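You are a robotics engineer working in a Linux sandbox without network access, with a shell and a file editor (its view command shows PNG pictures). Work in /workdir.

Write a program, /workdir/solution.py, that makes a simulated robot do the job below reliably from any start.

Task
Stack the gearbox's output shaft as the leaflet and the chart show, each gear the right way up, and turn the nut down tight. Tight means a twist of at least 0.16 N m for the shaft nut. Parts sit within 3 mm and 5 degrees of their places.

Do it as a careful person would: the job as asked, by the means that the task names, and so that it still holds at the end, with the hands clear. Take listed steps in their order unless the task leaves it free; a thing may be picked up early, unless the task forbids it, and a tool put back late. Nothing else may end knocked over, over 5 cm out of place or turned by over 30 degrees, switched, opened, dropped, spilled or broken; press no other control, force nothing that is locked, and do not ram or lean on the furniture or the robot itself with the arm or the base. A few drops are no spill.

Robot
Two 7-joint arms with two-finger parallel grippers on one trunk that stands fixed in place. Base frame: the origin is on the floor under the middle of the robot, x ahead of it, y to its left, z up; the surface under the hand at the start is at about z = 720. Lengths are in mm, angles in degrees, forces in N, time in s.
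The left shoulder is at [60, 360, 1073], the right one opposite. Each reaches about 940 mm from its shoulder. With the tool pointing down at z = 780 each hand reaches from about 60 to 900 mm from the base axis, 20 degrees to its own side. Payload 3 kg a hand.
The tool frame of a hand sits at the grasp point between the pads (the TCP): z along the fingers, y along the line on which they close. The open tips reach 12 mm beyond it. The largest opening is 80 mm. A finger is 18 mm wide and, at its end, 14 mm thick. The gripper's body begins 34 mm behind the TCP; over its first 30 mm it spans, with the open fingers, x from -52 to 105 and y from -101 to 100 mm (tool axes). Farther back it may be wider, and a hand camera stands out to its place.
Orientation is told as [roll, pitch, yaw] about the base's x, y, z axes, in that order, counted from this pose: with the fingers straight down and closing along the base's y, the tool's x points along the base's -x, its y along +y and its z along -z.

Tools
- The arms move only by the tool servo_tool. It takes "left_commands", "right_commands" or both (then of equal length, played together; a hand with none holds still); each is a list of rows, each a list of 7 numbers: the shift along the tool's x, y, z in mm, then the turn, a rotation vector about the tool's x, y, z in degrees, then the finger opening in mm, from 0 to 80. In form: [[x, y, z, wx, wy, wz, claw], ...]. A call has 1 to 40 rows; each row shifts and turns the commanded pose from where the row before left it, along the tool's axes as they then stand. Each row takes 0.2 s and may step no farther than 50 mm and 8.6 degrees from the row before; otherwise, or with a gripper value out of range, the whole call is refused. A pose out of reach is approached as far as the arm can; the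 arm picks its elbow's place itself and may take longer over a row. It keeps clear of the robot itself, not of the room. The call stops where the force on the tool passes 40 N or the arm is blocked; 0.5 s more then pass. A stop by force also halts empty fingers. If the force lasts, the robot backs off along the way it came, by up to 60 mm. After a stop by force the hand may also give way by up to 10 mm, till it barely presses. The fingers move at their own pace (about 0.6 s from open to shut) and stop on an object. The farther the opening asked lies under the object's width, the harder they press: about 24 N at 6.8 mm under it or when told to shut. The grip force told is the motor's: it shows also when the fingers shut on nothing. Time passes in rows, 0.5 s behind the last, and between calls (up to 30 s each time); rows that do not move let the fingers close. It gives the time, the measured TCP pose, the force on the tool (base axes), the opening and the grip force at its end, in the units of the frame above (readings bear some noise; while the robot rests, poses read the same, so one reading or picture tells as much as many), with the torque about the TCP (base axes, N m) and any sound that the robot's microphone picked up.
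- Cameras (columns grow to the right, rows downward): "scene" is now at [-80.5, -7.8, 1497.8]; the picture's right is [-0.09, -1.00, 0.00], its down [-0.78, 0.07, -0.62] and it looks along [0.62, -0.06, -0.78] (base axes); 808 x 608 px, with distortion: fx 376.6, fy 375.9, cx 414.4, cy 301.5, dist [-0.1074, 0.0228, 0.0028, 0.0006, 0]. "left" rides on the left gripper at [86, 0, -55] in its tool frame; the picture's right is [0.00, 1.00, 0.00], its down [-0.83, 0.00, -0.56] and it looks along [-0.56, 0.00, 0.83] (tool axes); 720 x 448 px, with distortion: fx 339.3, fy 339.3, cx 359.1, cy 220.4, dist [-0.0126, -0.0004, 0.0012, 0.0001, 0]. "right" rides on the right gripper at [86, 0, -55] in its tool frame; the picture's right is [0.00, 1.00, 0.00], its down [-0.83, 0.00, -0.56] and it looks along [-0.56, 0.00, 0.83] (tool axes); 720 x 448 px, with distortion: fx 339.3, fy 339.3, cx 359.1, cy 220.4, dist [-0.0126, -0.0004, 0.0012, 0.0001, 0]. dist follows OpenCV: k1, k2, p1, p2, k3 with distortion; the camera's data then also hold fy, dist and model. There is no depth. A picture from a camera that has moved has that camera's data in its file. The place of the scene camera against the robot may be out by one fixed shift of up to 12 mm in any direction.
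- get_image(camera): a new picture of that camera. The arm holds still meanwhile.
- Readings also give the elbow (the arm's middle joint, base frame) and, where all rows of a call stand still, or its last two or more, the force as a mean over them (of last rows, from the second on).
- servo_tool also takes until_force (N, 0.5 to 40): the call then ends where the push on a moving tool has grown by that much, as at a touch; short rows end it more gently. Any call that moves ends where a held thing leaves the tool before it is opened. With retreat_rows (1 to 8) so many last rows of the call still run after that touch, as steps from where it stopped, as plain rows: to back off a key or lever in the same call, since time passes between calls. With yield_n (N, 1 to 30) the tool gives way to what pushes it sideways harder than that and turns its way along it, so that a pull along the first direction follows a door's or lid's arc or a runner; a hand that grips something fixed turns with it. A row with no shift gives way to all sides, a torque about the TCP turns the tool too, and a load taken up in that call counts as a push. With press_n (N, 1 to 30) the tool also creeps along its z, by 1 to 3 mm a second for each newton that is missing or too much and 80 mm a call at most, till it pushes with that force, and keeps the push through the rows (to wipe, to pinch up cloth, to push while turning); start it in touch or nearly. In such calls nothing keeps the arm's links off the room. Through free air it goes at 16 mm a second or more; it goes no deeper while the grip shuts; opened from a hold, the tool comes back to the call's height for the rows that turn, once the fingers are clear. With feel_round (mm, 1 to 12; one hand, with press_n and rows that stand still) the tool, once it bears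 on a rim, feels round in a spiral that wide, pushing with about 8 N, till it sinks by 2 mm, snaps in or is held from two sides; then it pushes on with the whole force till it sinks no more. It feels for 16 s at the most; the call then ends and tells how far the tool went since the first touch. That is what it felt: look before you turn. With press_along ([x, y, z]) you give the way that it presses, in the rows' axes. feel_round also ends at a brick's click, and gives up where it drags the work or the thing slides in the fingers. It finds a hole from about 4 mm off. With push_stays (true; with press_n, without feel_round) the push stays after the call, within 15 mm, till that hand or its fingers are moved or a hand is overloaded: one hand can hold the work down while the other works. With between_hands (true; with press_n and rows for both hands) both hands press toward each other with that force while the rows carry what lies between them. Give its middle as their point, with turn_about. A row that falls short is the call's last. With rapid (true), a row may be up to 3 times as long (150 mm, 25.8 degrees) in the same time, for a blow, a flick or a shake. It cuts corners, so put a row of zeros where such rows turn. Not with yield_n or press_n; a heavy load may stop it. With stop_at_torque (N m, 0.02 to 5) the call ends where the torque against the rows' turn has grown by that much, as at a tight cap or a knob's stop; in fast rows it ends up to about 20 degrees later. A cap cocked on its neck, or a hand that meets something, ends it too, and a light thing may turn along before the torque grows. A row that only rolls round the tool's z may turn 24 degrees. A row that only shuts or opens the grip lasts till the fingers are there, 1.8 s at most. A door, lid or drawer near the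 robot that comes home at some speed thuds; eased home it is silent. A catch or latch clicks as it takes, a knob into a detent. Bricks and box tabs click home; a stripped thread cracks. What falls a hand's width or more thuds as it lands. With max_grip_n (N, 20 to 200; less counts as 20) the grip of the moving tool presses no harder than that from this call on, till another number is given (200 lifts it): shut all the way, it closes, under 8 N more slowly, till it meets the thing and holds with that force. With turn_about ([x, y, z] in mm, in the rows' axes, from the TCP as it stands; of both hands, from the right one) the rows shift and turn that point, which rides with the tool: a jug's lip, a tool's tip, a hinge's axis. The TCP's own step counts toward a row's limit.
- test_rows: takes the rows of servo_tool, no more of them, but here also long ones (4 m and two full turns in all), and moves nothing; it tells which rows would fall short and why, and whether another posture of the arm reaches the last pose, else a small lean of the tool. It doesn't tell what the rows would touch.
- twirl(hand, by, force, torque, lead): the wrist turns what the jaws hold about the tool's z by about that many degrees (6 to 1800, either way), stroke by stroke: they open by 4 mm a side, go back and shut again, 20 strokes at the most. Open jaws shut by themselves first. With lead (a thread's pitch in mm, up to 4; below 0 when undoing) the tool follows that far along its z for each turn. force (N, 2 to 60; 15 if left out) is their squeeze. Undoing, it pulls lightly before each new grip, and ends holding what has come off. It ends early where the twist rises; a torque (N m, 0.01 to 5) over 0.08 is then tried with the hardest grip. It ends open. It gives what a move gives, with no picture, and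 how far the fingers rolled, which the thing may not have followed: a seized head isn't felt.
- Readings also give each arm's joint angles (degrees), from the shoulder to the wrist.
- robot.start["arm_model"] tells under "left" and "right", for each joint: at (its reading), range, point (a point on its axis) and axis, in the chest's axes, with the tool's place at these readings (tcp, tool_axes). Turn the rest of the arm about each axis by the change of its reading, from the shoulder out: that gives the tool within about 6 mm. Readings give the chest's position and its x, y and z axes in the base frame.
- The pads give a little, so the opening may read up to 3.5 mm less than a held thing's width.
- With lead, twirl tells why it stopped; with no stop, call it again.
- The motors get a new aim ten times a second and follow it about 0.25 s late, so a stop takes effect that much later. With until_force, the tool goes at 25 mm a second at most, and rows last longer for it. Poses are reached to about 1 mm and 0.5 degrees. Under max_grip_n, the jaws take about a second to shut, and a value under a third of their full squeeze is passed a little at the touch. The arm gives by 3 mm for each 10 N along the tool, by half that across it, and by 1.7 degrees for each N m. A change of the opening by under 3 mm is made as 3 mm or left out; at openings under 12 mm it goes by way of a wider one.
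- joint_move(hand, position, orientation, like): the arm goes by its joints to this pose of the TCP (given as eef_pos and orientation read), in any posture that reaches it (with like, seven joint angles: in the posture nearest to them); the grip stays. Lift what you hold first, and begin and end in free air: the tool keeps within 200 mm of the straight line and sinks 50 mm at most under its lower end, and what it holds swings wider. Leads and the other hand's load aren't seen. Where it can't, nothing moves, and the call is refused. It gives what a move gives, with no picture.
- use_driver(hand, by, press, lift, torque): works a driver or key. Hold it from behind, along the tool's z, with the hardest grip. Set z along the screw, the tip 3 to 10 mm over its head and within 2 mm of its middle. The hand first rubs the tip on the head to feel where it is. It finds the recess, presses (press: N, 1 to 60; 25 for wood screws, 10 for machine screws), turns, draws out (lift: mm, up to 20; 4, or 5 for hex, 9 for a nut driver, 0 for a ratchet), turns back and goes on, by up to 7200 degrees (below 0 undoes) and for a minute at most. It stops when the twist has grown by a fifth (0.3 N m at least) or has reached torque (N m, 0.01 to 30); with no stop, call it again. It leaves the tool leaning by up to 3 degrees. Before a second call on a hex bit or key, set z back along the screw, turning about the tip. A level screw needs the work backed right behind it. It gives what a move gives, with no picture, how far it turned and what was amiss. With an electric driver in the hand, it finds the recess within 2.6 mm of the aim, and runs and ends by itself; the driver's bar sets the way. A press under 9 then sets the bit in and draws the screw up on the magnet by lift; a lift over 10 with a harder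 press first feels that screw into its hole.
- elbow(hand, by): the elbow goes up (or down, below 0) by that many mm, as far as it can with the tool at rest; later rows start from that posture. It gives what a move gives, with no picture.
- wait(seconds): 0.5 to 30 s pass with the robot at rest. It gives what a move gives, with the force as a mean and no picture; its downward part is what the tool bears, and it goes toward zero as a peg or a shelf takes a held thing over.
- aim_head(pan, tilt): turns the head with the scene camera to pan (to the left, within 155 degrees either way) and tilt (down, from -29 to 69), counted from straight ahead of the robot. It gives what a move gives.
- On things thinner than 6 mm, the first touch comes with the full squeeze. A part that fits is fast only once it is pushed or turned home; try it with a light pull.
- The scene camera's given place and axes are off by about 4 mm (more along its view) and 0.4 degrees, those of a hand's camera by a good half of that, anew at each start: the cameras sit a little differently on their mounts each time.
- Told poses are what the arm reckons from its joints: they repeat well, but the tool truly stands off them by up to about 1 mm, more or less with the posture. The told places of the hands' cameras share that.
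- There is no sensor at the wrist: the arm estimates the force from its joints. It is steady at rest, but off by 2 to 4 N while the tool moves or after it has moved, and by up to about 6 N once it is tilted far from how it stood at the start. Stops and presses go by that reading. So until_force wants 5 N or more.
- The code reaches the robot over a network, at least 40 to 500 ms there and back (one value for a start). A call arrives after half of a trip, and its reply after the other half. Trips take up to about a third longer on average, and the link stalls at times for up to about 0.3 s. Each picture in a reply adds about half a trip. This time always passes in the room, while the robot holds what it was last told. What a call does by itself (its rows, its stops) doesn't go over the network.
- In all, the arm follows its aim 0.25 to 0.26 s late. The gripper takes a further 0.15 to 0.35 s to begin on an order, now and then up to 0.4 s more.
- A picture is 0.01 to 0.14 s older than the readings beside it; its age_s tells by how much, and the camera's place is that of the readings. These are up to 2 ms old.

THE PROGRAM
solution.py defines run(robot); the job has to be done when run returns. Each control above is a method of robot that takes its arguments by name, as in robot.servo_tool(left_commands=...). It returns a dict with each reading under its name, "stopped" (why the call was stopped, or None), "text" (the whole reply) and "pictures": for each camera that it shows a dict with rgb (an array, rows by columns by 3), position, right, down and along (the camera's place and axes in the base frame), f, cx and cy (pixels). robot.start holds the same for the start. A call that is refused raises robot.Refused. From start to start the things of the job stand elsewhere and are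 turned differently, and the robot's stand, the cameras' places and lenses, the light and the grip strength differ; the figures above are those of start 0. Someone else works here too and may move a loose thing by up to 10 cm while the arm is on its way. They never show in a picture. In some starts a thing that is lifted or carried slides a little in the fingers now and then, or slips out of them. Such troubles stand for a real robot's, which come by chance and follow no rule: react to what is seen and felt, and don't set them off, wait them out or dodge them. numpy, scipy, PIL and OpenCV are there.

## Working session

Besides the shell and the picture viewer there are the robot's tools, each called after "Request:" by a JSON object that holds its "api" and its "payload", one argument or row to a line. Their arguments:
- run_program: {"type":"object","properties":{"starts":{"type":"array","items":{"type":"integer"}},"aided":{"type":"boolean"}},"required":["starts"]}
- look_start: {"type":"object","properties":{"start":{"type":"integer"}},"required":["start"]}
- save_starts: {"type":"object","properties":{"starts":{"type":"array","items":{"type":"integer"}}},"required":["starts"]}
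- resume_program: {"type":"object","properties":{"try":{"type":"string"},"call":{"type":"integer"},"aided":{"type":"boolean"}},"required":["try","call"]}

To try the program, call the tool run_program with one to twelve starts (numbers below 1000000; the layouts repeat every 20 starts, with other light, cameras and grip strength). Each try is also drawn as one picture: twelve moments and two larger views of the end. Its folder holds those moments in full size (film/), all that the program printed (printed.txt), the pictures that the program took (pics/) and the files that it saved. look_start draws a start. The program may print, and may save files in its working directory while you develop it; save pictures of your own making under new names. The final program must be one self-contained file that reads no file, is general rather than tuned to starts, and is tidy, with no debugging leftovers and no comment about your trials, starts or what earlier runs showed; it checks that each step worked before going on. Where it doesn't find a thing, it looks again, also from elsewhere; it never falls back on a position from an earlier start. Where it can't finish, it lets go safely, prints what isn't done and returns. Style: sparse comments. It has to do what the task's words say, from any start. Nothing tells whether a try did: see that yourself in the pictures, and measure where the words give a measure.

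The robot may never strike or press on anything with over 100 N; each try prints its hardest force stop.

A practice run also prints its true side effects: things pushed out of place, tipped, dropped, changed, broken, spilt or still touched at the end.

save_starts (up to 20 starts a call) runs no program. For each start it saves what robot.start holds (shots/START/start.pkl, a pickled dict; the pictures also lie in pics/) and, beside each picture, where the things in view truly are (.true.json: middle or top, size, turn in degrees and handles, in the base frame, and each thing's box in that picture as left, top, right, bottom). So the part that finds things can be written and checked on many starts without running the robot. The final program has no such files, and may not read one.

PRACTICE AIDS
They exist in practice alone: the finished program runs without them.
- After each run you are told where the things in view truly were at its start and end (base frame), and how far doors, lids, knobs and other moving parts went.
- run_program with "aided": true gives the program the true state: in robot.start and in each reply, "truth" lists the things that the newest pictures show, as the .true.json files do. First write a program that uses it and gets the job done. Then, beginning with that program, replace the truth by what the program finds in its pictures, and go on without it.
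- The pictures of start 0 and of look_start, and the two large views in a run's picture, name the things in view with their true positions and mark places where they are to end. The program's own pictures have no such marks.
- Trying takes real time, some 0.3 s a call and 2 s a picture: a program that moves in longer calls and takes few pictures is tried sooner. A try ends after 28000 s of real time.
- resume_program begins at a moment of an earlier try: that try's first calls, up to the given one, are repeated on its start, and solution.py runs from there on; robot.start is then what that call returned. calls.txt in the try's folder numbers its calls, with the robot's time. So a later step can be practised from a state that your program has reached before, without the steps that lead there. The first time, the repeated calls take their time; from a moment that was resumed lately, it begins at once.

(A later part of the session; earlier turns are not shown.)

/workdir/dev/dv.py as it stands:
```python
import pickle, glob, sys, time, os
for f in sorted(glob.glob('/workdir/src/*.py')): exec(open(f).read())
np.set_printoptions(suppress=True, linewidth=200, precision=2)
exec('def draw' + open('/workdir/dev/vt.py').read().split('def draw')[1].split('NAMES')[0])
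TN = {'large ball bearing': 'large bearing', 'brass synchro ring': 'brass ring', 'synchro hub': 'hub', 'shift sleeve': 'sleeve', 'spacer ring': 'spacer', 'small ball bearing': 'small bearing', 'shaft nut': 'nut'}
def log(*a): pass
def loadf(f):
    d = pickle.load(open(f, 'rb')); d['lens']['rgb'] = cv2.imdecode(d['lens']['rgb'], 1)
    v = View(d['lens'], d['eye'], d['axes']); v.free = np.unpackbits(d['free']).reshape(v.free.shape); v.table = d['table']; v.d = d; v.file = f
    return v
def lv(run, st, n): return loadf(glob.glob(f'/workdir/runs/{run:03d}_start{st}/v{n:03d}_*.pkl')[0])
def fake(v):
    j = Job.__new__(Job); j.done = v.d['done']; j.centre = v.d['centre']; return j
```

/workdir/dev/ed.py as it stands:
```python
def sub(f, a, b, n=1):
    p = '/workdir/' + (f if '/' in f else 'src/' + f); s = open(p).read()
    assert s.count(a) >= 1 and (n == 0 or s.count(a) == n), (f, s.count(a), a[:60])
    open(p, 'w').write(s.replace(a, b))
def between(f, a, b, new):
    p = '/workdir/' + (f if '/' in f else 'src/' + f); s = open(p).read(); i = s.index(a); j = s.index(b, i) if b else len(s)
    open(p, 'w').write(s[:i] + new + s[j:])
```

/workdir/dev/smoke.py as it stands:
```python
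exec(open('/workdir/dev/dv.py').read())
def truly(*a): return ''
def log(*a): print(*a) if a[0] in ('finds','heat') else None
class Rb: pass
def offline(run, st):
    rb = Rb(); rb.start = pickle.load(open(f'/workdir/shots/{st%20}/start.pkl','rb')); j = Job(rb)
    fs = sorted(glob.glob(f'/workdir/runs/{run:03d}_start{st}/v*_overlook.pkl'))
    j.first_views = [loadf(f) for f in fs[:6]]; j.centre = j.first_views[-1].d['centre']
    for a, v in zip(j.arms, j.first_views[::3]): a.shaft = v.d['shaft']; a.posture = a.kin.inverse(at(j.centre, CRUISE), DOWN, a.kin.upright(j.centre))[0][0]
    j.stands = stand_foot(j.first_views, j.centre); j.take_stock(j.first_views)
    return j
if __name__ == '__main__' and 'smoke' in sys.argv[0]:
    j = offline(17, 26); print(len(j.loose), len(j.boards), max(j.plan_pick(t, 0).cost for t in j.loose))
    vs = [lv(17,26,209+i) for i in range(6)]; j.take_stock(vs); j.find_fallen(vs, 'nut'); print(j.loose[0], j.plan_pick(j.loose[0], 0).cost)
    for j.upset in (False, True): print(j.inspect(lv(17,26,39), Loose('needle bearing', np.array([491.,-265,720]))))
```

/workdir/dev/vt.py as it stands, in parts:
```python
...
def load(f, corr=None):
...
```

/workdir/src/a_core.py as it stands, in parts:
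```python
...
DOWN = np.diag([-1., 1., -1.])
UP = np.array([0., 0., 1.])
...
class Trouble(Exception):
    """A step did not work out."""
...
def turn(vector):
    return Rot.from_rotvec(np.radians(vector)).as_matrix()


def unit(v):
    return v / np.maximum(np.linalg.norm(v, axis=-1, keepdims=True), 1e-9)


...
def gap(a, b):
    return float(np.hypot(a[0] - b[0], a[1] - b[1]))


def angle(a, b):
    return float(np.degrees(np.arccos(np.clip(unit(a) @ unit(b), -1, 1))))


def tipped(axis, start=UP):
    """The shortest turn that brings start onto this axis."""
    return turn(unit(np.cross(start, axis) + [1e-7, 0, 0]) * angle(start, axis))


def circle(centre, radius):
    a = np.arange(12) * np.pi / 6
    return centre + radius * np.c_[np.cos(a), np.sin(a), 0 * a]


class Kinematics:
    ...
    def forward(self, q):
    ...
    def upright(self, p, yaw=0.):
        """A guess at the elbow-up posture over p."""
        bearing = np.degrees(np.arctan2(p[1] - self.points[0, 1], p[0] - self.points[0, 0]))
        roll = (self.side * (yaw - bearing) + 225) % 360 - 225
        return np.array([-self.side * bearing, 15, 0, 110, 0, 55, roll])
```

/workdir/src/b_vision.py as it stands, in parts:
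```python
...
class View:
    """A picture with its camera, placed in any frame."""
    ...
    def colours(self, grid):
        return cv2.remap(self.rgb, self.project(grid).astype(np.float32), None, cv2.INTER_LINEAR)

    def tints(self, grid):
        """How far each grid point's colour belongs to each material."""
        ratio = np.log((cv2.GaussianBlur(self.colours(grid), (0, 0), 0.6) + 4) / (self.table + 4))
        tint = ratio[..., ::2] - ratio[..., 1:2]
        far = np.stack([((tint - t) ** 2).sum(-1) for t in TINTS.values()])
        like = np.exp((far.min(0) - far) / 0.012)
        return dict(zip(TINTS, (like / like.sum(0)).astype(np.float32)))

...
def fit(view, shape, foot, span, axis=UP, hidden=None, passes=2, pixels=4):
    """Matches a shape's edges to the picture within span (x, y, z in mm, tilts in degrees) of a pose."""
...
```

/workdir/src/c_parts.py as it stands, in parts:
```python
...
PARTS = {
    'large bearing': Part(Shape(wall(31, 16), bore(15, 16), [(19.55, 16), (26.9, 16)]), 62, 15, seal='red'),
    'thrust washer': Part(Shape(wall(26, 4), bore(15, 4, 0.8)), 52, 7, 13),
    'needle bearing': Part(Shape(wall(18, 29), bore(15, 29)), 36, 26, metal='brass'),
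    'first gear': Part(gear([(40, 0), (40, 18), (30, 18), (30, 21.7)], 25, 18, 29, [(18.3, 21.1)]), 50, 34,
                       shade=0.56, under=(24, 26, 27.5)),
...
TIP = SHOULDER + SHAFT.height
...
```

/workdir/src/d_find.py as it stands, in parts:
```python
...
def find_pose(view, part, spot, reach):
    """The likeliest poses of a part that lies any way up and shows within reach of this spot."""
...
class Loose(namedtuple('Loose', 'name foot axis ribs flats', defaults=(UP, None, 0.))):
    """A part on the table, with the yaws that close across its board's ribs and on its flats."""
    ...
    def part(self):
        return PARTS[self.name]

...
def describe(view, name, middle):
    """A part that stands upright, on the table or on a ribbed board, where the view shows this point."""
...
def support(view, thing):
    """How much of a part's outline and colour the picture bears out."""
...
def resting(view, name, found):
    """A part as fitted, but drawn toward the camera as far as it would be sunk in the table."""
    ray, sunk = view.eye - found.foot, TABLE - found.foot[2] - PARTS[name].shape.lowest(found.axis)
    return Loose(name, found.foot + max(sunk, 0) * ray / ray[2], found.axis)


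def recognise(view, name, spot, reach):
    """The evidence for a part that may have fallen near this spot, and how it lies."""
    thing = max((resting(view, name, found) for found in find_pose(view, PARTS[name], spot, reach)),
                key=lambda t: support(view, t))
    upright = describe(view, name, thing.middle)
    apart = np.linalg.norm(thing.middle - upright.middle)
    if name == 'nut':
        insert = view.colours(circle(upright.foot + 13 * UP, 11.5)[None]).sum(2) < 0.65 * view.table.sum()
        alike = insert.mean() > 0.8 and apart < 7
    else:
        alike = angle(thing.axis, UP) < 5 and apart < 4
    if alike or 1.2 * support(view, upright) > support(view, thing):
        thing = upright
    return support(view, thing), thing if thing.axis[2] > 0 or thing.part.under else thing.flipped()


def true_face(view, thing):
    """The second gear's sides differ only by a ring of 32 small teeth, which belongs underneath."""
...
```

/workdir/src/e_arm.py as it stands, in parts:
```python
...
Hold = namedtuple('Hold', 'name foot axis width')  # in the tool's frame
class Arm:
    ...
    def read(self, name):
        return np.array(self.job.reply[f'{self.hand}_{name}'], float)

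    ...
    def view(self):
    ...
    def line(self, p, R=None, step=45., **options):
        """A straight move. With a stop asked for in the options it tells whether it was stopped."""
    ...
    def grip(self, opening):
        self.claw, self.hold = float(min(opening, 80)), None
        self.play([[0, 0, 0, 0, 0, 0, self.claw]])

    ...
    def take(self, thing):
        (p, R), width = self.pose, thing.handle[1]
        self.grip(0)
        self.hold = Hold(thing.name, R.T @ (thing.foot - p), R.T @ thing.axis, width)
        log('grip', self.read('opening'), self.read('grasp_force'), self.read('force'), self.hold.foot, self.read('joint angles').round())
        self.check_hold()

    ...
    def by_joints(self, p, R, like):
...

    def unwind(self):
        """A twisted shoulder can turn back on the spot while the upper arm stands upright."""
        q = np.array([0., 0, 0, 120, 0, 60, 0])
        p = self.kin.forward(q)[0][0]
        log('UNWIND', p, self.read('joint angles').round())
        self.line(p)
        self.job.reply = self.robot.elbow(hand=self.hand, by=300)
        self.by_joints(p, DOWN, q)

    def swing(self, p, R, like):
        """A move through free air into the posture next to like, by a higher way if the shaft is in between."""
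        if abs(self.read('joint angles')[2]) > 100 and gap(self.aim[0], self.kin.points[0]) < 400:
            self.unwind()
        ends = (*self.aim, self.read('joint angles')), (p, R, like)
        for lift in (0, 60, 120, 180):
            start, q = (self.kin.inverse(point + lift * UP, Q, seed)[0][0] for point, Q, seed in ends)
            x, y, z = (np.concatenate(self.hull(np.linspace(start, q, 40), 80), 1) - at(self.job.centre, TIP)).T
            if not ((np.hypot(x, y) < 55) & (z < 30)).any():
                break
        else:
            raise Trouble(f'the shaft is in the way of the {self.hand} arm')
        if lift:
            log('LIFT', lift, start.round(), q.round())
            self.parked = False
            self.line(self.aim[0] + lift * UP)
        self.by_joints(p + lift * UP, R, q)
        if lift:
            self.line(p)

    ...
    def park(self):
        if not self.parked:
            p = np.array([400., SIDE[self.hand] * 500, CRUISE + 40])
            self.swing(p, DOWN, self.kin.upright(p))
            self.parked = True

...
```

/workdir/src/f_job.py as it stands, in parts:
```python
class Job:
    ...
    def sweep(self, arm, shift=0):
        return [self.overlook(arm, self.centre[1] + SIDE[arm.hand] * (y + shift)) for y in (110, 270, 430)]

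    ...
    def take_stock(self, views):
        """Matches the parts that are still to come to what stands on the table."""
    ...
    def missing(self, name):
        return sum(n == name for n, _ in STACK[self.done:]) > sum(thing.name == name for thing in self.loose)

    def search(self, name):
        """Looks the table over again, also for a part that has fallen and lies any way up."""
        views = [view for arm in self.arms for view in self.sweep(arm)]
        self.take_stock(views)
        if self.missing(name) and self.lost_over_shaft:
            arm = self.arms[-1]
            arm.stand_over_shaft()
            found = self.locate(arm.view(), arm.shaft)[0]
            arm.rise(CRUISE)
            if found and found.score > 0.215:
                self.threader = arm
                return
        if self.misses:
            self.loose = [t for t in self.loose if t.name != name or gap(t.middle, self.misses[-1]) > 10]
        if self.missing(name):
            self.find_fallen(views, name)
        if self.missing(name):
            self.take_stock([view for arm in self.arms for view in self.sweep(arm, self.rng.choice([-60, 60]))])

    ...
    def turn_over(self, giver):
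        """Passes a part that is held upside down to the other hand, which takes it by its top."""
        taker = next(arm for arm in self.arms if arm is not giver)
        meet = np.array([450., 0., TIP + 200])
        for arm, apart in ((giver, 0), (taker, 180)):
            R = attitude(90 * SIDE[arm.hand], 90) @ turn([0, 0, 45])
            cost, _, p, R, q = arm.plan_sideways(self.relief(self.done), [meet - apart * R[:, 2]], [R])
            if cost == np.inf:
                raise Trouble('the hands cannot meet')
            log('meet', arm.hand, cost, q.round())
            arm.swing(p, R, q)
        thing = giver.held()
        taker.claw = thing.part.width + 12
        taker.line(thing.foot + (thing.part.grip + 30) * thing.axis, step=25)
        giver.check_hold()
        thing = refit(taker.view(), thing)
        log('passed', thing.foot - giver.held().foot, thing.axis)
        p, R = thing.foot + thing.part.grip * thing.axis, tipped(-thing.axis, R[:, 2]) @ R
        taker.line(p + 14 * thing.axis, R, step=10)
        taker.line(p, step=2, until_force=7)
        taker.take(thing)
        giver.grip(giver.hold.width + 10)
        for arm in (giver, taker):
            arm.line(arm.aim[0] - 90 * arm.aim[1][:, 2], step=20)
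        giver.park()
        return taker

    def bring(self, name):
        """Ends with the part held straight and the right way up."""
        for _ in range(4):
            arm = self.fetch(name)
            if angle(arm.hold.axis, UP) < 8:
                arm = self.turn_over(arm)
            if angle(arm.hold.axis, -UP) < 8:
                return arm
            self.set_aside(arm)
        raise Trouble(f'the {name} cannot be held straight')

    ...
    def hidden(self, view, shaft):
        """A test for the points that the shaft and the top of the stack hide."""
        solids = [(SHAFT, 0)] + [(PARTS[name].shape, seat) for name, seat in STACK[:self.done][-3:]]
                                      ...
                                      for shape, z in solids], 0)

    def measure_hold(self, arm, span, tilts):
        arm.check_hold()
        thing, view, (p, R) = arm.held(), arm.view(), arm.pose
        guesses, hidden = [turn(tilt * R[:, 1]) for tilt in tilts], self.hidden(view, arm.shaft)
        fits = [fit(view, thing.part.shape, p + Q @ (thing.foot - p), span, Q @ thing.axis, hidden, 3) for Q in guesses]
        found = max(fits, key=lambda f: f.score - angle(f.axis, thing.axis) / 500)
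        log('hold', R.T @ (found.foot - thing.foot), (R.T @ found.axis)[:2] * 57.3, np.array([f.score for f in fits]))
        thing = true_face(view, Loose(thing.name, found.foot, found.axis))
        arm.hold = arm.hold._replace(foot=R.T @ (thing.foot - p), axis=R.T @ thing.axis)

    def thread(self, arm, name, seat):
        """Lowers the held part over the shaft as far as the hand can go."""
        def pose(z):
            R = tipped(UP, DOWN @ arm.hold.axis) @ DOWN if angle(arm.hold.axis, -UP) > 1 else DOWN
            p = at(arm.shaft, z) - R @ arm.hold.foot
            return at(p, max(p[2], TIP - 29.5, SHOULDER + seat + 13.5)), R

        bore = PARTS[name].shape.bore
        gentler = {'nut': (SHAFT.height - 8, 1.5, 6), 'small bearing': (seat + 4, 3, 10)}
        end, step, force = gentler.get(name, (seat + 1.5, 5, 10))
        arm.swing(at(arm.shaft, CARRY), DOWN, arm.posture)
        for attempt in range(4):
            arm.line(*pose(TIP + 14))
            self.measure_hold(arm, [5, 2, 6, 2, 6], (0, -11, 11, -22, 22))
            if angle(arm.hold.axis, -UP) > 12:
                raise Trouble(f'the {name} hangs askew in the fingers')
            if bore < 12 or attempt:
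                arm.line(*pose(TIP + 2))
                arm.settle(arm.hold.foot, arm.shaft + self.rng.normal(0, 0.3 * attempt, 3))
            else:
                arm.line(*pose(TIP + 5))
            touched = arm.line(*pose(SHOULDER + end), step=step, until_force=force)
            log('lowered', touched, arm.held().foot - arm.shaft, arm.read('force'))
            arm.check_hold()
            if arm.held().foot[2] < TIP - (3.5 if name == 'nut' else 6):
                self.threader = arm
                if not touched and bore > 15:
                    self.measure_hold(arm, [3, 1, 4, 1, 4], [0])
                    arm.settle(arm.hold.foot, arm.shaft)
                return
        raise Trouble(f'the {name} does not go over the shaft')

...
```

View /workdir/v/a.png

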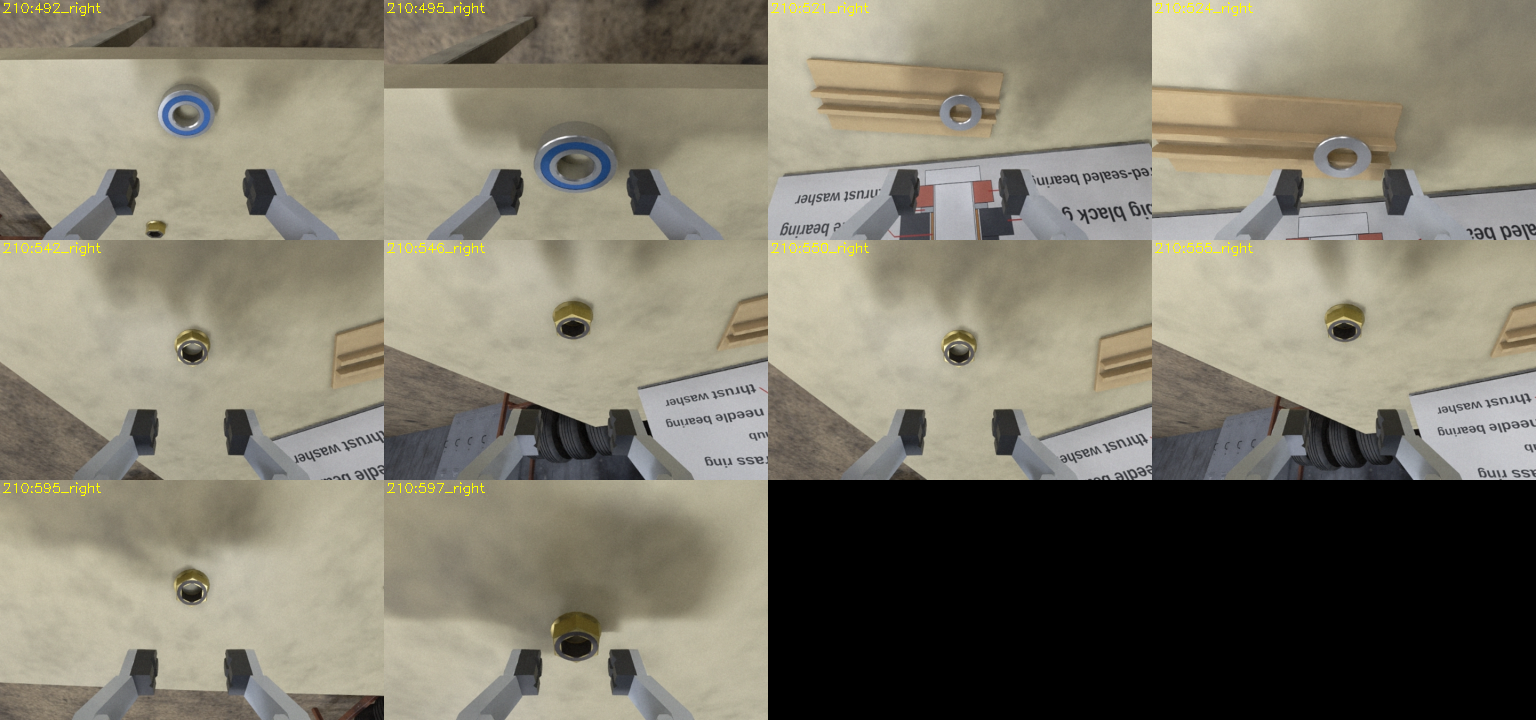

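```bash
cd /workdir && cat > dev/q7.py <<'E'
exec(open('/workdir/dev/smoke.py').read())
import json
def jv(f):
    c = json.load(open(f[:-3] + 'json')); c['rgb'] = cv2.imread(f)[..., ::-1].copy(); v = View(c); v.eye = v.eye + [0, 0, 3]
    v.table = np.median(v.rgb[200:], (0, 1)); return v
if 'q7' in sys.argv[0]:
  for n in (542, 546, 550, 555, 595):
    v = jv(f'/workdir/runs/034_start210/pics/{n}_right.png'); spot = np.array([697., -444, 726.5])
    ev, t = recognise(v, 'nut', spot, 15); u = describe(v, 'nut', t.middle)
    print(n, round(ev), t.middle, round(angle(t.axis, UP)), 'upright', round(support(v, u)), u.middle, (v.colours(circle(u.foot + 13 * UP, 11.5)[None]).sum(2) / v.table.sum()))
    for r in (10.5, 11.5, 12.5): print('   ', v.tints(circle(u.foot + 13 * UP, r)[None])['brass'].mean().round(2), end='')
    print()
E
OMP_NUM_THREADS=1 python3 dev/q7.py; grep -l "meet" runs/0*/log.txt; grep -h -B1 "look \[(.nut.," runs/02*/log.txt | grep pose | wc -l;  grep -A1 "plan nut \[" runs/0[12]*/log.txt | grep "pose.*True" | cut -c1-200
```

```text
542 95 [ 693.02 -442.03  732.47] 22 upright 58 [ 696.94 -443.8   726.5 ] [[0.54 0.55 0.53 0.53 0.55 0.57 0.58 0.61 0.61 0.61 0.57 0.59]]
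    0.0    0.0    0.0
546 122 [ 697.41 -444.21  726.5 ] 0 upright 122 [ 697.41 -444.21  726.5 ] [[0.58 0.6  0.58 0.59 0.61 0.63 0.62 0.63 0.64 0.61 0.58 0.6 ]]
    0.0    0.0    0.0
550 64 [ 697.09 -443.94  726.5 ] 0 upright 64 [ 697.09 -443.94  726.5 ] [[0.55 0.55 0.53 0.55 0.57 0.58 0.58 0.61 0.6  0.59 0.6  0.56]]
    0.0    0.0    0.0
555 125 [ 697.37 -444.37  726.5 ] 0 upright 125 [ 697.37 -444.37  726.5 ] [[0.58 0.58 0.57 0.6  0.6  0.64 0.67 0.64 0.63 0.63 0.6  0.61]]
    0.0    0.0    0.0
595 72 [ 696.51 -444.42  726.5 ] 0 upright 72 [ 696.51 -444.42  726.5 ] [[0.58 0.59 0.58 0.54 0.52 0.49 0.49 0.52 0.54 0.57 0.58 0.58]]
    0.0    0.0    0.0
runs/017_start29/log.txt
runs/019_start35/log.txt
runs/019_start36/log.txt
runs/019_start43/log.txt
runs/020_start30/log.txt
runs/020_start42/log.txt
runs/020_start55/log.txt
runs/028_start79/log.txt
runs/029_start75/log.txt
26
runs/017_start28/log.txt-[357 v52] pose 0.69 [375.49  77.18 733.62] [ 0.76 -0.01  0.65] True []
runs/017_start28/log.txt-[436 v65] pose 24.94 [339.23 164.16 758.47] [ 0.75 -0.    0.66] True []
runs/017_start28/log.txt-[448 v66] pose nan [352.36 176.75 734.23] [ 0.13  0.11 -0.98] True []
runs/017_start28/log.txt-[456 v67] pose 20.31 [318.97 139.47 741.7 ] [-0.83  0.02 -0.55] True []
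runs/017_start29/log.txt-[706 v87] pose 78.31 [ 832.2  -159.15  727.09] [-0.05  0.01 -1.  ] True []
runs/017_start29/log.txt-[716 v88] pose 84.53 [ 832.07 -160.38  725.73] [ 0.03  0.01 -1.  ] True []
runs/017_start29/log.txt-[744 v90] pose 104.28 [ 476.72 -130.22  727.06] [ 0.02  0.02 -1.  ] True []
runs/017_start31/log.txt-[242 v41] pose 43.18 [464.03  39.47 726.32] [0.33 0.12 0.94] True []
runs/019_start34/log.txt-[641 v83] pose 70.59 [ 489.99 -428.5   728.14] [0.24 0.32 0.92] True []
runs/019_start34/log.txt-[693 v90] pose 1.04 [446.58 497.97 767.74] [ 0.01 -0.07 -1.  ] True []
runs/019_start34/log.txt-[797 v105] pose 83.82 [ 408.53 -102.73  731.76] [ 0.24 -0.24  0.94] True []
runs/019_start34/log.txt-[824 v107] pose 93.02 [ 405.42 -100.67  726.89] [-0.06  0.21  0.98] True []
runs/019_start34/log.txt-[877 v114] pose 27.18 [453.95  -6.98 730.21] [ 0.9  -0.   -0.44] True []
runs/019_start34/log.txt-[890 v115] pose 23.22 [458.07  -1.83 748.13] [ 0.96  0.01 -0.28] True []
runs/019_start34/log.txt-[2003 v243] pose 84.17 [ 404.9  -101.69  727.69] [-0.2  -0.04  0.98] True []
runs/019_start35/log.txt-[178 v34] pose 81.19 [ 354.86 -350.54  725.7 ] [-0.14  0.03  0.99] True []
runs/019_start35/log.txt-[186 v35] pose 79.63 [ 353.55 -349.68  720.35] [ 0.1   0.04 -0.99] True []
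runs/019_start35/log.txt-[240 v43] pose 6.48 [516.64 292.22 729.8 ] [-0.65 -0.75  0.16] True []
runs/019_start35/log.txt-[672 v93] pose 79.89 [ 371.32 -181.14  727.29] [-0.22  0.02  0.98] True []
runs/019_start35/log.txt-[734 v101] pose 73.60 [542.06 188.03 727.16] [-0.15 -0.09  0.99] True []
runs/019_start36/log.txt-[603 v85] pose 91.36 [ 410.03 -421.82  730.3 ] [-0.32  0.02  0.95] True []
runs/019_start36/log.txt-[666 v94] pose 83.36 [ 503.25 -312.18  728.2 ] [-0.08 -0.06  0.99] True []
runs/019_start43/log.txt-[916 v101] pose 64.48 [ 540.96 -227.89  728.2 ] [-0.1   0.07  0.99] True []
runs/019_start43/log.txt-[1085 v120] pose 85.36 [ 540.41 -229.42  730.52] [-0.33 -0.09  0.94] True []
runs/019_start43/log.txt-[1161 v129] pose 97.77 [ 545.58 -227.61  726.06] [-0.13  0.02  0.99] True []
runs/020_start42/log.txt-[1512 v191] pose 43.02 [ 616.02 -355.77  727.14] [-0.01 -0.05 -1.  ] True []
runs/020_start42/log.txt-[1594 v205] pose 52.66 [ 614.26 -355.57  728.54] [ 0.01 -0.02 -1.  ] True []
runs/020_start42/log.txt-[1652 v213] pose 32.30 [ 616.71 -440.48  736.57] [ 0.59  0.81 -0.  ] True []
runs/020_start42/log.txt-[1662 v214] pose 79.79 [ 617.55 -438.92  736.55] [ 0.6   0.8  -0.01] True []
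runs/028_start79/log.txt-[978 v146] pose 74.27 [ 416.82 -415.87  727.01] [-0.01 -0.03 -1.  ] True []
runs/028_start79/log.txt-[985 v147] pose 73.07 [ 417.28 -414.6   727.12] [-0.   -0.04 -1.  ] True []
```

```bash
cd /workdir && cat > dev/q8.py <<'E'
exec(open('/workdir/dev/smoke.py').read())
import re
from multiprocessing import Pool
jobs = []
for f in sorted(glob.glob('/workdir/runs/0[12]*/log.txt')):
    L = open(f).read().splitlines()
    for a, b in zip(L, L[1:]):
        if 'plan nut [' in a and ' pose ' in b:
            m = re.search(r'v(\d+)\] pose (\S+) \[(.*?)\]', b); run, st = map(int, re.search(r'(\d+)_start(\d+)', f).groups())
            if float(m[2]) > 30: jobs.append((run, st, int(m[1]), np.array(m[3].split(), float)))
def go(a):
    try: v = lv(*a[:3])
    except Exception: return None
    t = max((resting(v, 'nut', f) for f in find_pose(v, PARTS['nut'], a[3], 15)), key=lambda t: support(v, t)); u = describe(v, 'nut', t.middle)
    ring = circle(u.foot + 13 * UP, 11.5)[None]; ti = v.tints(ring); br = v.colours(ring).sum(2) / v.table.sum()
    return f"{a[:3]} tilt {angle(t.axis, UP):.0f} sup {support(v, t):.0f} up {support(v, u):.0f} apart {np.linalg.norm(t.middle - u.middle):.1f} dark {(br < 0.65).mean():.2f} med {np.median(br):.2f} steel {ti['steel'].mean():.2f} table {ti['table'].mean():.2f}"
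with Pool(os.cpu_count()) as p: print(*[r for r in p.map(go, jobs) if r], sep='\n')
E
OMP_NUM_THREADS=1 python3 dev/q8.py
```

```text
(16, 21, 92) tilt 6 sup 88 up 79 apart 2.4 dark 1.00 med 0.47 steel 0.90 table 0.10
(16, 22, 114) tilt 19 sup 73 up 68 apart 6.3 dark 1.00 med 0.46 steel 0.82 table 0.18
(16, 24, 88) tilt 18 sup 83 up 65 apart 5.8 dark 1.00 med 0.47 steel 0.76 table 0.24
(17, 26, 201) tilt 17 sup 75 up 62 apart 5.5 dark 1.00 med 0.46 steel 0.84 table 0.16
(17, 26, 208) tilt 0 sup 81 up 78 apart 1.1 dark 1.00 med 0.54 steel 0.90 table 0.10
(17, 28, 45) tilt 7 sup 82 up 67 apart 2.5 dark 1.00 med 0.51 steel 0.86 table 0.14
(17, 29, 80) tilt 6 sup 73 up 68 apart 2.1 dark 1.00 med 0.43 steel 0.85 table 0.15
(17, 29, 87) tilt 177 sup 35 up 13 apart 0.8 dark 0.33 med 0.66 steel 0.00 table 0.18
(17, 29, 88) tilt 178 sup 48 up 12 apart 0.5 dark 0.00 med 0.82 steel 0.00 table 0.19
(17, 29, 90) tilt 177 sup 55 up 13 apart 0.7 dark 0.00 med 0.74 steel 0.00 table 0.03
(17, 31, 28) tilt 12 sup 66 up 52 apart 4.1 dark 1.00 med 0.41 steel 0.65 table 0.35
(17, 31, 41) tilt 16 sup 49 up 11 apart 5.3 dark 1.00 med 0.46 steel 0.76 table 0.24
(17, 31, 42) tilt 9 sup 87 up 75 apart 3.2 dark 1.00 med 0.49 steel 0.36 table 0.63
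(17, 31, 43) tilt 6 sup 70 up 58 apart 2.2 dark 1.00 med 0.43 steel 0.67 table 0.33
(19, 34, 83) tilt 20 sup 63 up 17 apart 6.6 dark 1.00 med 0.39 steel 0.46 table 0.54
(19, 34, 97) tilt 6 sup 78 up 59 apart 2.0 dark 1.00 med 0.57 steel 0.93 table 0.07
(19, 34, 98) tilt 8 sup 94 up 70 apart 2.7 dark 1.00 med 0.58 steel 0.93 table 0.07
(19, 34, 105) tilt 11 sup 82 up 61 apart 4.1 dark 1.00 med 0.43 steel 0.51 table 0.49
(19, 34, 106) tilt 0 sup 109 up 105 apart 1.2 dark 1.00 med 0.47 steel 0.51 table 0.49
(19, 34, 107) tilt 12 sup 85 up 61 apart 4.2 dark 1.00 med 0.57 steel 0.86 table 0.14
(19, 34, 243) tilt 5 sup 83 up 60 apart 1.9 dark 1.00 med 0.36 steel 0.53 table 0.47
(19, 34, 251) tilt 22 sup 70 up 63 apart 6.8 dark 1.00 med 0.42 steel 0.55 table 0.44
(19, 35, 34) tilt 7 sup 79 up 67 apart 2.5 dark 1.00 med 0.52 steel 0.86 table 0.14
(19, 35, 35) tilt 6 sup 44 up 33 apart 2.2 dark 1.00 med 0.50 steel 0.88 table 0.12
(19, 35, 36) tilt 14 sup 83 up 73 apart 4.6 dark 1.00 med 0.31 steel 0.66 table 0.34
(19, 35, 50) tilt 18 sup 89 up 66 apart 5.7 dark 1.00 med 0.57 steel 0.77 table 0.23
(19, 35, 51) tilt 1 sup 90 up 83 apart 0.5 dark 1.00 med 0.38 steel 0.44 table 0.56
(19, 35, 52) tilt 4 sup 89 up 87 apart 1.4 dark 1.00 med 0.42 steel 0.79 table 0.21
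(19, 35, 65) tilt 1 sup 79 up 74 apart 0.4 dark 1.00 med 0.41 steel 0.59 table 0.41
(19, 35, 66) tilt 21 sup 84 up 78 apart 6.8 dark 1.00 med 0.46 steel 0.70 table 0.30
(19, 35, 67) tilt 6 sup 93 up 83 apart 2.0 dark 1.00 med 0.44 steel 0.43 table 0.57
(19, 35, 93) tilt 10 sup 78 up 57 apart 3.7 dark 1.00 med 0.50 steel 0.67 table 0.33
(19, 35, 101) tilt 10 sup 69 up 43 apart 3.5 dark 1.00 med 0.37 steel 0.71 table 0.29
(19, 36, 85) tilt 6 sup 83 up 74 apart 1.8 dark 1.00 med 0.49 steel 0.89 table 0.11
(19, 36, 86) tilt 6 sup 82 up 76 apart 2.0 dark 1.00 med 0.51 steel 0.89 table 0.11
(19, 36, 87) tilt 8 sup 94 up 79 apart 2.7 dark 1.00 med 0.58 steel 0.91 table 0.09
(19, 36, 94) tilt 7 sup 80 up 63 apart 2.3 dark 1.00 med 0.37 steel 0.58 table 0.42
(19, 36, 122) tilt 5 sup 84 up 79 apart 1.8 dark 1.00 med 0.48 steel 0.85 table 0.15
(19, 36, 129) tilt 0 sup 98 up 98 apart 0.1 dark 1.00 med 0.49 steel 0.70 table 0.30
(19, 36, 130) tilt 0 sup 87 up 87 apart 0.0 dark 1.00 med 0.47 steel 0.80 table 0.20
(19, 43, 94) tilt 1 sup 91 up 84 apart 0.4 dark 1.00 med 0.38 steel 0.45 table 0.55
(19, 43, 101) tilt 16 sup 74 up 46 apart 5.5 dark 0.83 med 0.63 steel 0.82 table 0.18
(19, 43, 120) tilt 20 sup 81 up 61 apart 6.3 dark 1.00 med 0.46 steel 0.74 table 0.26
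(19, 43, 121) tilt 1 sup 119 up 115 apart 0.3 dark 1.00 med 0.44 steel 0.38 table 0.62
(19, 43, 122) tilt 5 sup 92 up 87 apart 1.8 dark 1.00 med 0.39 steel 0.34 table 0.65
(19, 43, 129) tilt 3 sup 88 up 80 apart 1.5 dark 1.00 med 0.53 steel 0.84 table 0.16
(20, 42, 184) tilt 7 sup 75 up 67 apart 2.3 dark 1.00 med 0.43 steel 0.67 table 0.33
(20, 42, 191) tilt 177 sup 43 up 19 apart 0.7 dark 0.00 med 1.07 steel 0.02 table 0.51
(20, 42, 205) tilt 178 sup 53 up 38 apart 4.1 dark 0.25 med 1.25 steel 0.26 table 0.48
(20, 42, 213) tilt 91 sup 39 up -4 apart 10.3 dark 0.25 med 0.76 steel 0.02 table 0.53
(20, 42, 214) tilt 90 sup 80 up 34 apart 16.3 dark 0.58 med 0.63 steel 0.00 table 0.18
(20, 42, 216) tilt 5 sup 77 up 66 apart 1.7 dark 1.00 med 0.43 steel 0.36 table 0.64
(20, 55, 176) tilt 16 sup 75 up 58 apart 5.3 dark 1.00 med 0.55 steel 0.84 table 0.16
(20, 55, 183) tilt 4 sup 81 up 73 apart 1.5 dark 1.00 med 0.58 steel 0.80 table 0.20
(21, 60, 99) tilt 0 sup 79 up 73 apart 1.1 dark 1.00 med 0.41 steel 0.64 table 0.36
(21, 61, 92) tilt 8 sup 97 up 78 apart 3.0 dark 1.00 med 0.50 steel 0.88 table 0.12
(21, 63, 91) tilt 2 sup 64 up 60 apart 0.5 dark 1.00 med 0.36 steel 0.76 table 0.24
(21, 65, 93) tilt 6 sup 87 up 58 apart 2.2 dark 1.00 med 0.49 steel 0.85 table 0.15
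(21, 68, 90) tilt 8 sup 68 up 64 apart 2.9 dark 1.00 med 0.49 steel 0.85 table 0.15
(21, 73, 128) tilt 0 sup 72 up 71 apart 0.8 dark 1.00 med 0.44 steel 0.78 table 0.22
(28, 62, 136) tilt 7 sup 77 up 68 apart 2.4 dark 1.00 med 0.41 steel 0.72 table 0.28
(28, 67, 104) tilt 4 sup 85 up 66 apart 1.4 dark 1.00 med 0.48 steel 0.89 table 0.11
(28, 75, 113) tilt 10 sup 70 up 67 apart 3.7 dark 1.00 med 0.51 steel 0.86 table 0.14
(28, 76, 112) tilt 10 sup 67 up 56 apart 3.7 dark 1.00 med 0.46 steel 0.79 table 0.21
(28, 77, 118) tilt 18 sup 75 up 53 apart 5.8 dark 1.00 med 0.41 steel 0.84 table 0.16
(28, 78, 108) tilt 17 sup 80 up 68 apart 5.6 dark 1.00 med 0.47 steel 0.85 table 0.15
(28, 79, 138) tilt 7 sup 88 up 62 apart 2.3 dark 1.00 med 0.37 steel 0.75 table 0.25
(28, 79, 146) tilt 178 sup 77 up 43 apart 0.4 dark 0.00 med 1.00 steel 0.00 table 0.23
(28, 79, 147) tilt 178 sup 73 up 36 apart 0.5 dark 0.00 med 0.99 steel 0.00 table 0.08
(29, 100, 128) tilt 11 sup 67 up 55 apart 3.9 dark 1.00 med 0.40 steel 0.67 table 0.33
(29, 107, 106) tilt 4 sup 90 up 74 apart 1.3 dark 1.00 med 0.50 steel 0.94 table 0.06
(29, 107, 114) tilt 18 sup 97 up 89 apart 5.9 dark 1.00 med 0.53 steel 0.88 table 0.12
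(29, 113, 113) tilt 0 sup 85 up 81 apart 1.6 dark 1.00 med 0.42 steel 0.73 table 0.27
(29, 116, 108) tilt 5 sup 88 up 75 apart 1.8 dark 1.00 med 0.54 steel 0.95 table 0.05
(29, 118, 108) tilt 5 sup 90 up 84 apart 1.8 dark 1.00 med 0.55 steel 0.91 table 0.09
(29, 119, 112) tilt 6 sup 67 up 53 apart 2.0 dark 1.00 med 0.32 steel 0.59 table 0.41
(29, 75, 118) tilt 6 sup 76 up 67 apart 1.9 dark 1.00 med 0.50 steel 0.85 table 0.15
(29, 75, 126) tilt 4 sup 70 up 58 apart 1.7 dark 1.00 med 0.47 steel 0.71 table 0.29
```

```bash
cd /workdir && grep "\] hold" runs/01[6-9]*/log.txt runs/02*/log.txt | python3 -c "
import sys,re,numpy as np
np.set_printoptions(suppress=True)
rows=[]
for l in sys.stdin:
    g=re.findall(r'\[(.*?)\]',l); a,b,c=[np.array(x.split(),float) for x in g[1:4]]
    if len(c)==5: rows.append((l[5:17],g[0],a,b,c.max()))
print(len(rows))
for key in (lambda r:-abs(r[2][0]), lambda r:-abs(r[2][2]), lambda r:-abs(r[3][0]), lambda r:r[4]):
    for r in sorted(rows,key=key)[:9]: print(*r)
    print()
"; grep -h -A2 "passed" runs/0[12]*/log.txt | cut -c1-170 | head -50
```

```text
721
019_start35/ 2447 v295 [-9.03 -0.15 -0.41] [11.75 -1.6 ] 0.19
017_start29/ 1630 v194 [-5.11  0.04  0.13] [9.48 0.2 ] 0.45
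020_start30/ 600 v81 [-4.12 -0.22 -0.08] [8.04 0.4 ] 0.46
017_start29/ 1339 v158 [-2.64 -0.07  3.48] [ 2.36 -0.19] 0.31
028_start79/ 1020 v150 [ 2.57  0.38 -1.11] [-1.51 -0.09] 0.46
028_start76/ 266 v45 [ 2.55  0.06 -2.  ] [ 0.06 -0.46] 0.54
029_start113 440 v70 [ 2.37 -0.52 -1.11] [0.23 0.12] 0.53
017_start29/ 965 v113 [ 2.24 -0.68  0.74] [-0.54  0.38] 0.44
021_start61/ 391 v50 [ 2.21 -0.52 -0.23] [0.22 0.44] 0.48

028_start77/ 485 v73 [-0.43  0.09  6.65] [ 0.33 -0.12] 0.5
021_start61/ 426 v54 [ 0.32 -0.03  5.97] [-0.2  0.1] 0.52
021_start68/ 467 v68 [ 0.38 -0.42  4.77] [ 0.5  -0.21] 0.33
028_start76/ 634 v95 [-0.43  0.28  4.66] [ 0.4  -0.09] 0.36
021_start60/ 331 v44 [-0.61 -0.15  3.62] [ 0.68 -0.  ] 0.48
029_start122 623 v102 [-1.13  0.08  3.5 ] [ 1.21 -0.32] 0.44
017_start29/ 1339 v158 [-2.64 -0.07  3.48] [ 2.36 -0.19] 0.31
029_start75/ 239 v43 [ 1.39 -0.65  3.45] [ 0.54 -0.09] 0.56
029_start122 323 v55 [ 0.84 -0.12  2.87] [ 0.16 -0.03] 0.49

019_start35/ 2447 v295 [-9.03 -0.15 -0.41] [11.75 -1.6 ] 0.19
020_start55/ 1224 v142 [0.07 0.33 0.26] [9.58 2.35] 0.53
017_start29/ 1630 v194 [-5.11  0.04  0.13] [9.48 0.2 ] 0.45
020_start30/ 600 v81 [-4.12 -0.22 -0.08] [8.04 0.4 ] 0.46
020_start55/ 494 v61 [-1.44 -0.1  -0.78] [ 3.91 -0.13] 0.47
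019_start35/ 746 v103 [-1.63  0.35  0.54] [2.71 0.05] 0.42
017_start29/ 1339 v158 [-2.64 -0.07  3.48] [ 2.36 -0.19] 0.31
029_start118 524 v82 [-2.21  0.13  0.16] [1.63 0.07] 0.26
028_start79/ 1020 v150 [ 2.57  0.38 -1.11] [-1.51 -0.09] 0.46

019_start35/ 2447 v295 [-9.03 -0.15 -0.41] [11.75 -1.6 ] 0.19
029_start118 524 v82 [-2.21  0.13  0.16] [1.63 0.07] 0.26
028_start78/ 585 v90 [-1.98 -0.17  0.45] [ 1.44 -0.16] 0.27
016_start20/ 474 v68 [-1.48  0.19  0.22] [1.07 0.08] 0.28
021_start72/ 466 v69 [ 0.17 -0.49 -0.42] [ 0.59 -0.02] 0.3
028_start62/ 698 v102 [-0.61 -0.61 -0.87] [0.82 0.13] 0.3
028_start77/ 674 v100 [ 0.12 -0.18 -0.28] [ 0.39 -0.05] 0.3
029_start100 842 v110 [-0.33 -0.59 -0.43] [ 0.69 -0.22] 0.3
017_start28/ 1151 v146 [ 0.09 -0.79 -0.97] [0.85 0.19] 0.31

[91 v20] TROUBLE stopped in row 3 (left hand): the force on the tool passed its limit at 40 N (the readings are from after the stop); the commanded pose is now the measur
[94 v20] aside large bearing [ 23.78 299.88] 70.98
[120 v26] stock 17 17 [12.87 13.24 12.9  21.12  8.68 16.02 10.06  8.68 12.9  18.86 13.24 12.07  8.79  7.45 11.4   8.9   4.5 ]
--
[762 v92] passed [ 0.6  -0.08 -0.4 ] [0.   1.   0.04]
[767 v92] grip 27.2 22.8 [-1.6 -0.3  2. ] [ 0.86  0.19 16.8 ] [ 33. -12. -10. 144. 103.  70.   0.]
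[779 v93] hold [-0.35 -0.13 -0.2 ] [-0.88 -0.2 ] [0.49 0.48 0.49 0.29 0.26]
--
[1321 v157] passed [ 3.3  -5.52 -2.61] [ 0.02 -1.   -0.03]
[1327 v157] grip 43.2 22.7 [ 1.9 -3.  -0.7] [-0.4  -0.17 26.87] [ 30. -10. -11. 145. 103.  77.  88.]
[1339 v158] hold [-2.64 -0.07  3.48] [ 2.36 -0.19] [0.31 0.31 0.17 0.16 0.18]
--
[1612 v193] passed [-0.51  4.85  1.84] [0.01 1.   0.01]
[1618 v193] grip 49.3 22.7 [-1.4  0.8  1.2] [ 0.28 -0.07 34.53] [ 32. -18. -10. 148. 101.  71.   3.]
[1630 v194] hold [-5.11  0.04  0.13] [9.48 0.2 ] [0.45 0.45 0.25 0.44 0.17]
--
[1994 v242] stop stopped in row 11 (left hand): the force on the tool passed its limit at 43 [-108.9   247.41   12.6 ] [ 0.  -0.8 -0.6]
[1997 v242] plan nut [ -89.71 -149.82] right -0.09 [ 0.  0. 19.] [ 37.  27.  -0. 146.  -0.   7.  18.]
[2003 v243] pose 84.17 [ 404.9  -101.69  727.69] [-0.2  -0.04  0.98] True []
--
[2350 v281] stop stopped in row 11 (left hand): the force on the tool passed its limit at 40 [-114.1   241.11   12.9 ] [ 2.4  0.  -0.6]
--
[681 v94] inject trouble stopped (left hand): the force on the tool passed its limit at 372 N (the readings are from after the stop); the commanded pose is now the measur
[681 v94] DROP nut edge
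[681 v94] TROUBLE injected
--
[1189 v143] inject trouble stopped (left hand): the force on the tool passed its limit at 137 N (the readings are from after the stop); the commanded pose is now the meas
[1189 v143] DROP needle bearing edge
[1189 v143] TROUBLE injected
--
[1964 v239] stop stopped in row 4 (left hand): the force on the tool passed its limit at 40  [ 26.59 166.78  28.  ] [ 1.4 -0.6 -0.7]
[1966 v239] grip 65.8 25.9 [ 0.9 -0.7 -0.7] [-0.85 -0.17  2.79] [ 26.  32.   2. 130.  -3.  18.  30.]
[1969 v239] meet left 1.01 [ 37. -10. -11. 143. 107.  70.  -2.]
--
[1979 v240] passed [ 3.64 -4.6  -2.7 ] [ 0.01 -1.   -0.  ]
[1985 v240] grip 43.4 25.4 [ 0.5 -2.5 -6.2] [-0.03  0.09 26.62] [ 30. -11. -10. 145. 102.  75.  89.]
[1997 v241] hold [-0.43 -0.19  0.52] [-0.01 -0.14] [0.34 0.32 0.28 0.18 0.16]
--
[1330 v169] passed [ 4.42 -5.22 -3.  ] [ 0.02 -1.   -0.01]
[1336 v169] grip 43.8 31.9 [-1.6 -1.3  0.7] [-0.25  0.26 26.59] [ 34. -11. -14. 144. 102.  74.  89.]
[1347 v170] hold [-0.1  -0.46  0.44] [-0.22 -0.17] [0.35 0.31 0.28 0.19 0.16]
--
[1672 v180] passed [-0.95  2.2   0.46] [-0.01  1.    0.  ]
[1678 v180] grip 38.9 40.7 [0.4 3.3 0.6] [ 0.01 -0.7  26.36] [ 38. -13. -17. 146. 103.  71.  -1.]
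[1691 v181] hold [-0.89  0.62  0.35] [ 0.4  -0.17] [0.4  0.39 0.32 0.19 0.19]
--
[582 v80] passed [-1.14  3.84  1.85] [-0.02  1.    0.  ]
[587 v80] grip 49.6 32.0 [-1.8  2.2 -5.7] [ 0.39 -0.14 34.05] [ 30. -19.  -8. 149. 104.  71.   2.]
[600 v81] hold [-4.12 -0.22 -0.08] [8.04 0.4 ] [0.46 0.46 0.23 0.46 0.16]
--
```

```bash
cd /workdir && python3 - <<'E'
exec(open('dev/ed.py').read())
sub('d_find.py', """        insert = view.colours(circle(upright.foot + 13 * UP, 11.5)[None]).sum(2) < 0.65 * view.table.sum()
        alike = insert.mean() > 0.8 and apart < 7
""", """        insert = circle(upright.foot + 13 * UP, 11.5)[None]
        tints, dark = view.tints(insert), view.colours(insert).sum(2) < 0.8 * view.table.sum()
        alike = (tints['steel'] + tints['table']).mean() > 0.9 and dark.mean() > 0.8 and apart < 10
""")
J = 'f_job.py'
between(J, "    def measure_hold(self, arm, span, tilts):", "    def thread(", '''    def measure_hold(self, arm, view, span, tilts=(0,), slides=(0,)):
        """Finds the held part, which may have tilted or slid down between the pads."""
        arm.check_hold()
        thing, hidden, (p, R) = arm.held(), self.hidden(view, arm.shaft), arm.pose
        down = unit(R[2, 1] * R[:, 1] - UP)
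        fits = [fit(view, thing.part.shape, p + Q @ (thing.foot - p) + slide * down, span, Q @ thing.axis, hidden, 3)
                for Q in (turn(tilt * R[:, 1]) for tilt in tilts) for slide in slides]
        found = max(fits, key=lambda f: f.score - (angle(f.axis, thing.axis) + abs((f.foot - thing.foot) @ down)) / 500)
        log('hold', R.T @ (found.foot - thing.foot), (R.T @ found.axis)[:2] * 57.3, np.array([f.score for f in fits]))
        thing = true_face(view, Loose(thing.name, found.foot, found.axis))
        arm.hold = arm.hold._replace(foot=R.T @ (thing.foot - p), axis=R.T @ thing.axis)

''')
sub(J, "self.measure_hold(arm, [5, 2, 6, 2, 6], (0, -11, 11, -22, 22))", "self.measure_hold(arm, arm.view(), [5, 2, 6, 2, 6], (0, -11, 11, -22, 22), (0, 7))")
sub(J, "self.measure_hold(arm, [3, 1, 4, 1, 4], [0])", "self.measure_hold(arm, arm.view(), [3, 1, 4, 1, 4])")
between(J, "        thing = giver.held()\n        taker.claw", "    def bring(", '''        try:
            self.take_over(giver, taker)
        finally:
            for arm in (giver, taker) if giver.hold is None else (taker,):
                arm.line(arm.aim[0] - 90 * arm.aim[1][:, 2], step=20)
        giver.park()
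        return taker

    def take_over(self, giver, taker):
        def pose(back):
            thing, R = giver.held(), taker.aim[1]
            return thing.foot + (thing.part.grip + back) * thing.axis, tipped(-thing.axis, R[:, 2]) @ R

        opening = taker.claw = giver.held().part.width + 12
        taker.line(*pose(38), step=25)
        self.measure_hold(giver, taker.view(), [6, 6, 6, 6, 6], (0, -11, 11), (-6, 0, 6, 12))
        taker.line(*pose(30), step=10)
        self.measure_hold(giver, taker.view(), [3, 4, 3, 4, 4])
        taker.line(*pose(14), step=10)
        taker.line(*pose(0), step=2, until_force=7)
        try:
            taker.take(giver.held())
        except Trouble:
            taker.grip(opening)
            raise
        giver.grip(giver.hold.width + 10)

''')
sub(J, """        views = [view for arm in self.arms for view in self.sweep(arm)]
        self.take_stock(views)
        if self.missing(name) and self.lost_over_shaft:""", """        if any(arm.hold for arm in self.arms):
            raise Trouble('a hand is still full')
        views = [view for arm in self.arms for view in self.sweep(arm)]
        self.take_stock(views)
        if self.missing(name) and self.lost_over_shaft:""")
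A = 'e_arm.py'
between(A, "    def unwind(self):", "        ends = (*self.aim", '''    def unwind(self):
        """With the upper arm upright and the tool pointing down, twisted joints can turn back on the spot."""
        q, R = np.array([0., 0, 0, 120, 0, 60, 0]), self.aim[1]
        p = self.kin.forward(q)[0][0]
        log('UNWIND', p, self.read('joint angles').round())
        self.parked = False
        self.line(p, tipped(-UP, R[:, 2]) @ R)
        self.job.reply = self.robot.elbow(hand=self.hand, by=300)
        self.by_joints(p, DOWN, q)

    def swing(self, p, R, like):
        """A move through free air into the posture next to like."""
        if abs(self.read('joint angles')[2]) > 100 and gap(self.aim[0], self.kin.points[0]) < 400:
            self.unwind()
        try:
            self.pass_shaft(p, R, like)
        except self.robot.Refused:
            self.unwind()
            self.pass_shaft(p, R, like)

    def pass_shaft(self, p, R, like):
''')
E
cat > dev/q9.py <<'E'
exec(open('/workdir/dev/q7.py').read())
from multiprocessing import Pool
class FA:
    def __init__(s, d): s.pose = d['pose']; s.hold = Hold(*d['hold']); s.shaft = d['shaft']
    def check_hold(s): pass
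    held = Arm.held
def go(f):
    v = loadf(f)
    if v.d['pose'][0][2] + v.d['pose'][1][2] @ v.d['hold'][1] < TIP + 8: return None
    j = fake(v); out = []
    for sl in ((0,), (0, 7)):
        a = FA(v.d); j.measure_hold(a, v, [5, 2, 6, 2, 6], (0, -11, 11, -22, 22), sl); out.append(a.hold)
    d = out[1].foot - out[0].foot
    if np.linalg.norm(d) > 0.7 or angle(out[0].axis, out[1].axis) > 1.5: return f"{f[14:]} {out[0].foot - v.d['hold'][1]} {out[0].axis[:2] * 57.3} -> {out[1].foot - v.d['hold'][1]} {out[1].axis[:2] * 57.3}"
fs = sorted(glob.glob('/workdir/runs/02[189]*/v*measure_hold.pkl')); print(len(fs), os.cpu_count())
with Pool(os.cpu_count()) as p: print(*[r for r in p.map(go, fs) if r], sep='\n')
E
time OMP_NUM_THREADS=1 python3 dev/q9.py
```

```text
784 2
Still running in the background as job /tmp/bash_jobs.1000/3058d85112ab (pid 10278).
```

```bash
cat /tmp/bash_jobs.1000/3058d85112ab/stdout | tr -s ' ' | cut -c1-190; cat /tmp/bash_jobs.1000/3058d85112ab/stderr
```

```text
784 2
028_start78/v090_11_measure_hold.pkl [-1.98 -0.17 0.45] [ 1.44 -0.16] -> [-0.62 -0.16 -0.37] [0.81 0.19]
029_start100/v110_11_measure_hold.pkl [-0.33 -0.59 -0.43] [ 0.69 -0.22] -> [-1.2 -0.73 0.14] [1.21 0.03]
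029_start118/v082_11_measure_hold.pkl [-2.21 0.13 0.16] [1.63 0.07] -> [-0.25 0.31 -1.02] [ 0.75 -0.13]

real	12m8.171s
user	19m24.607s
sys	1m4.127s
```

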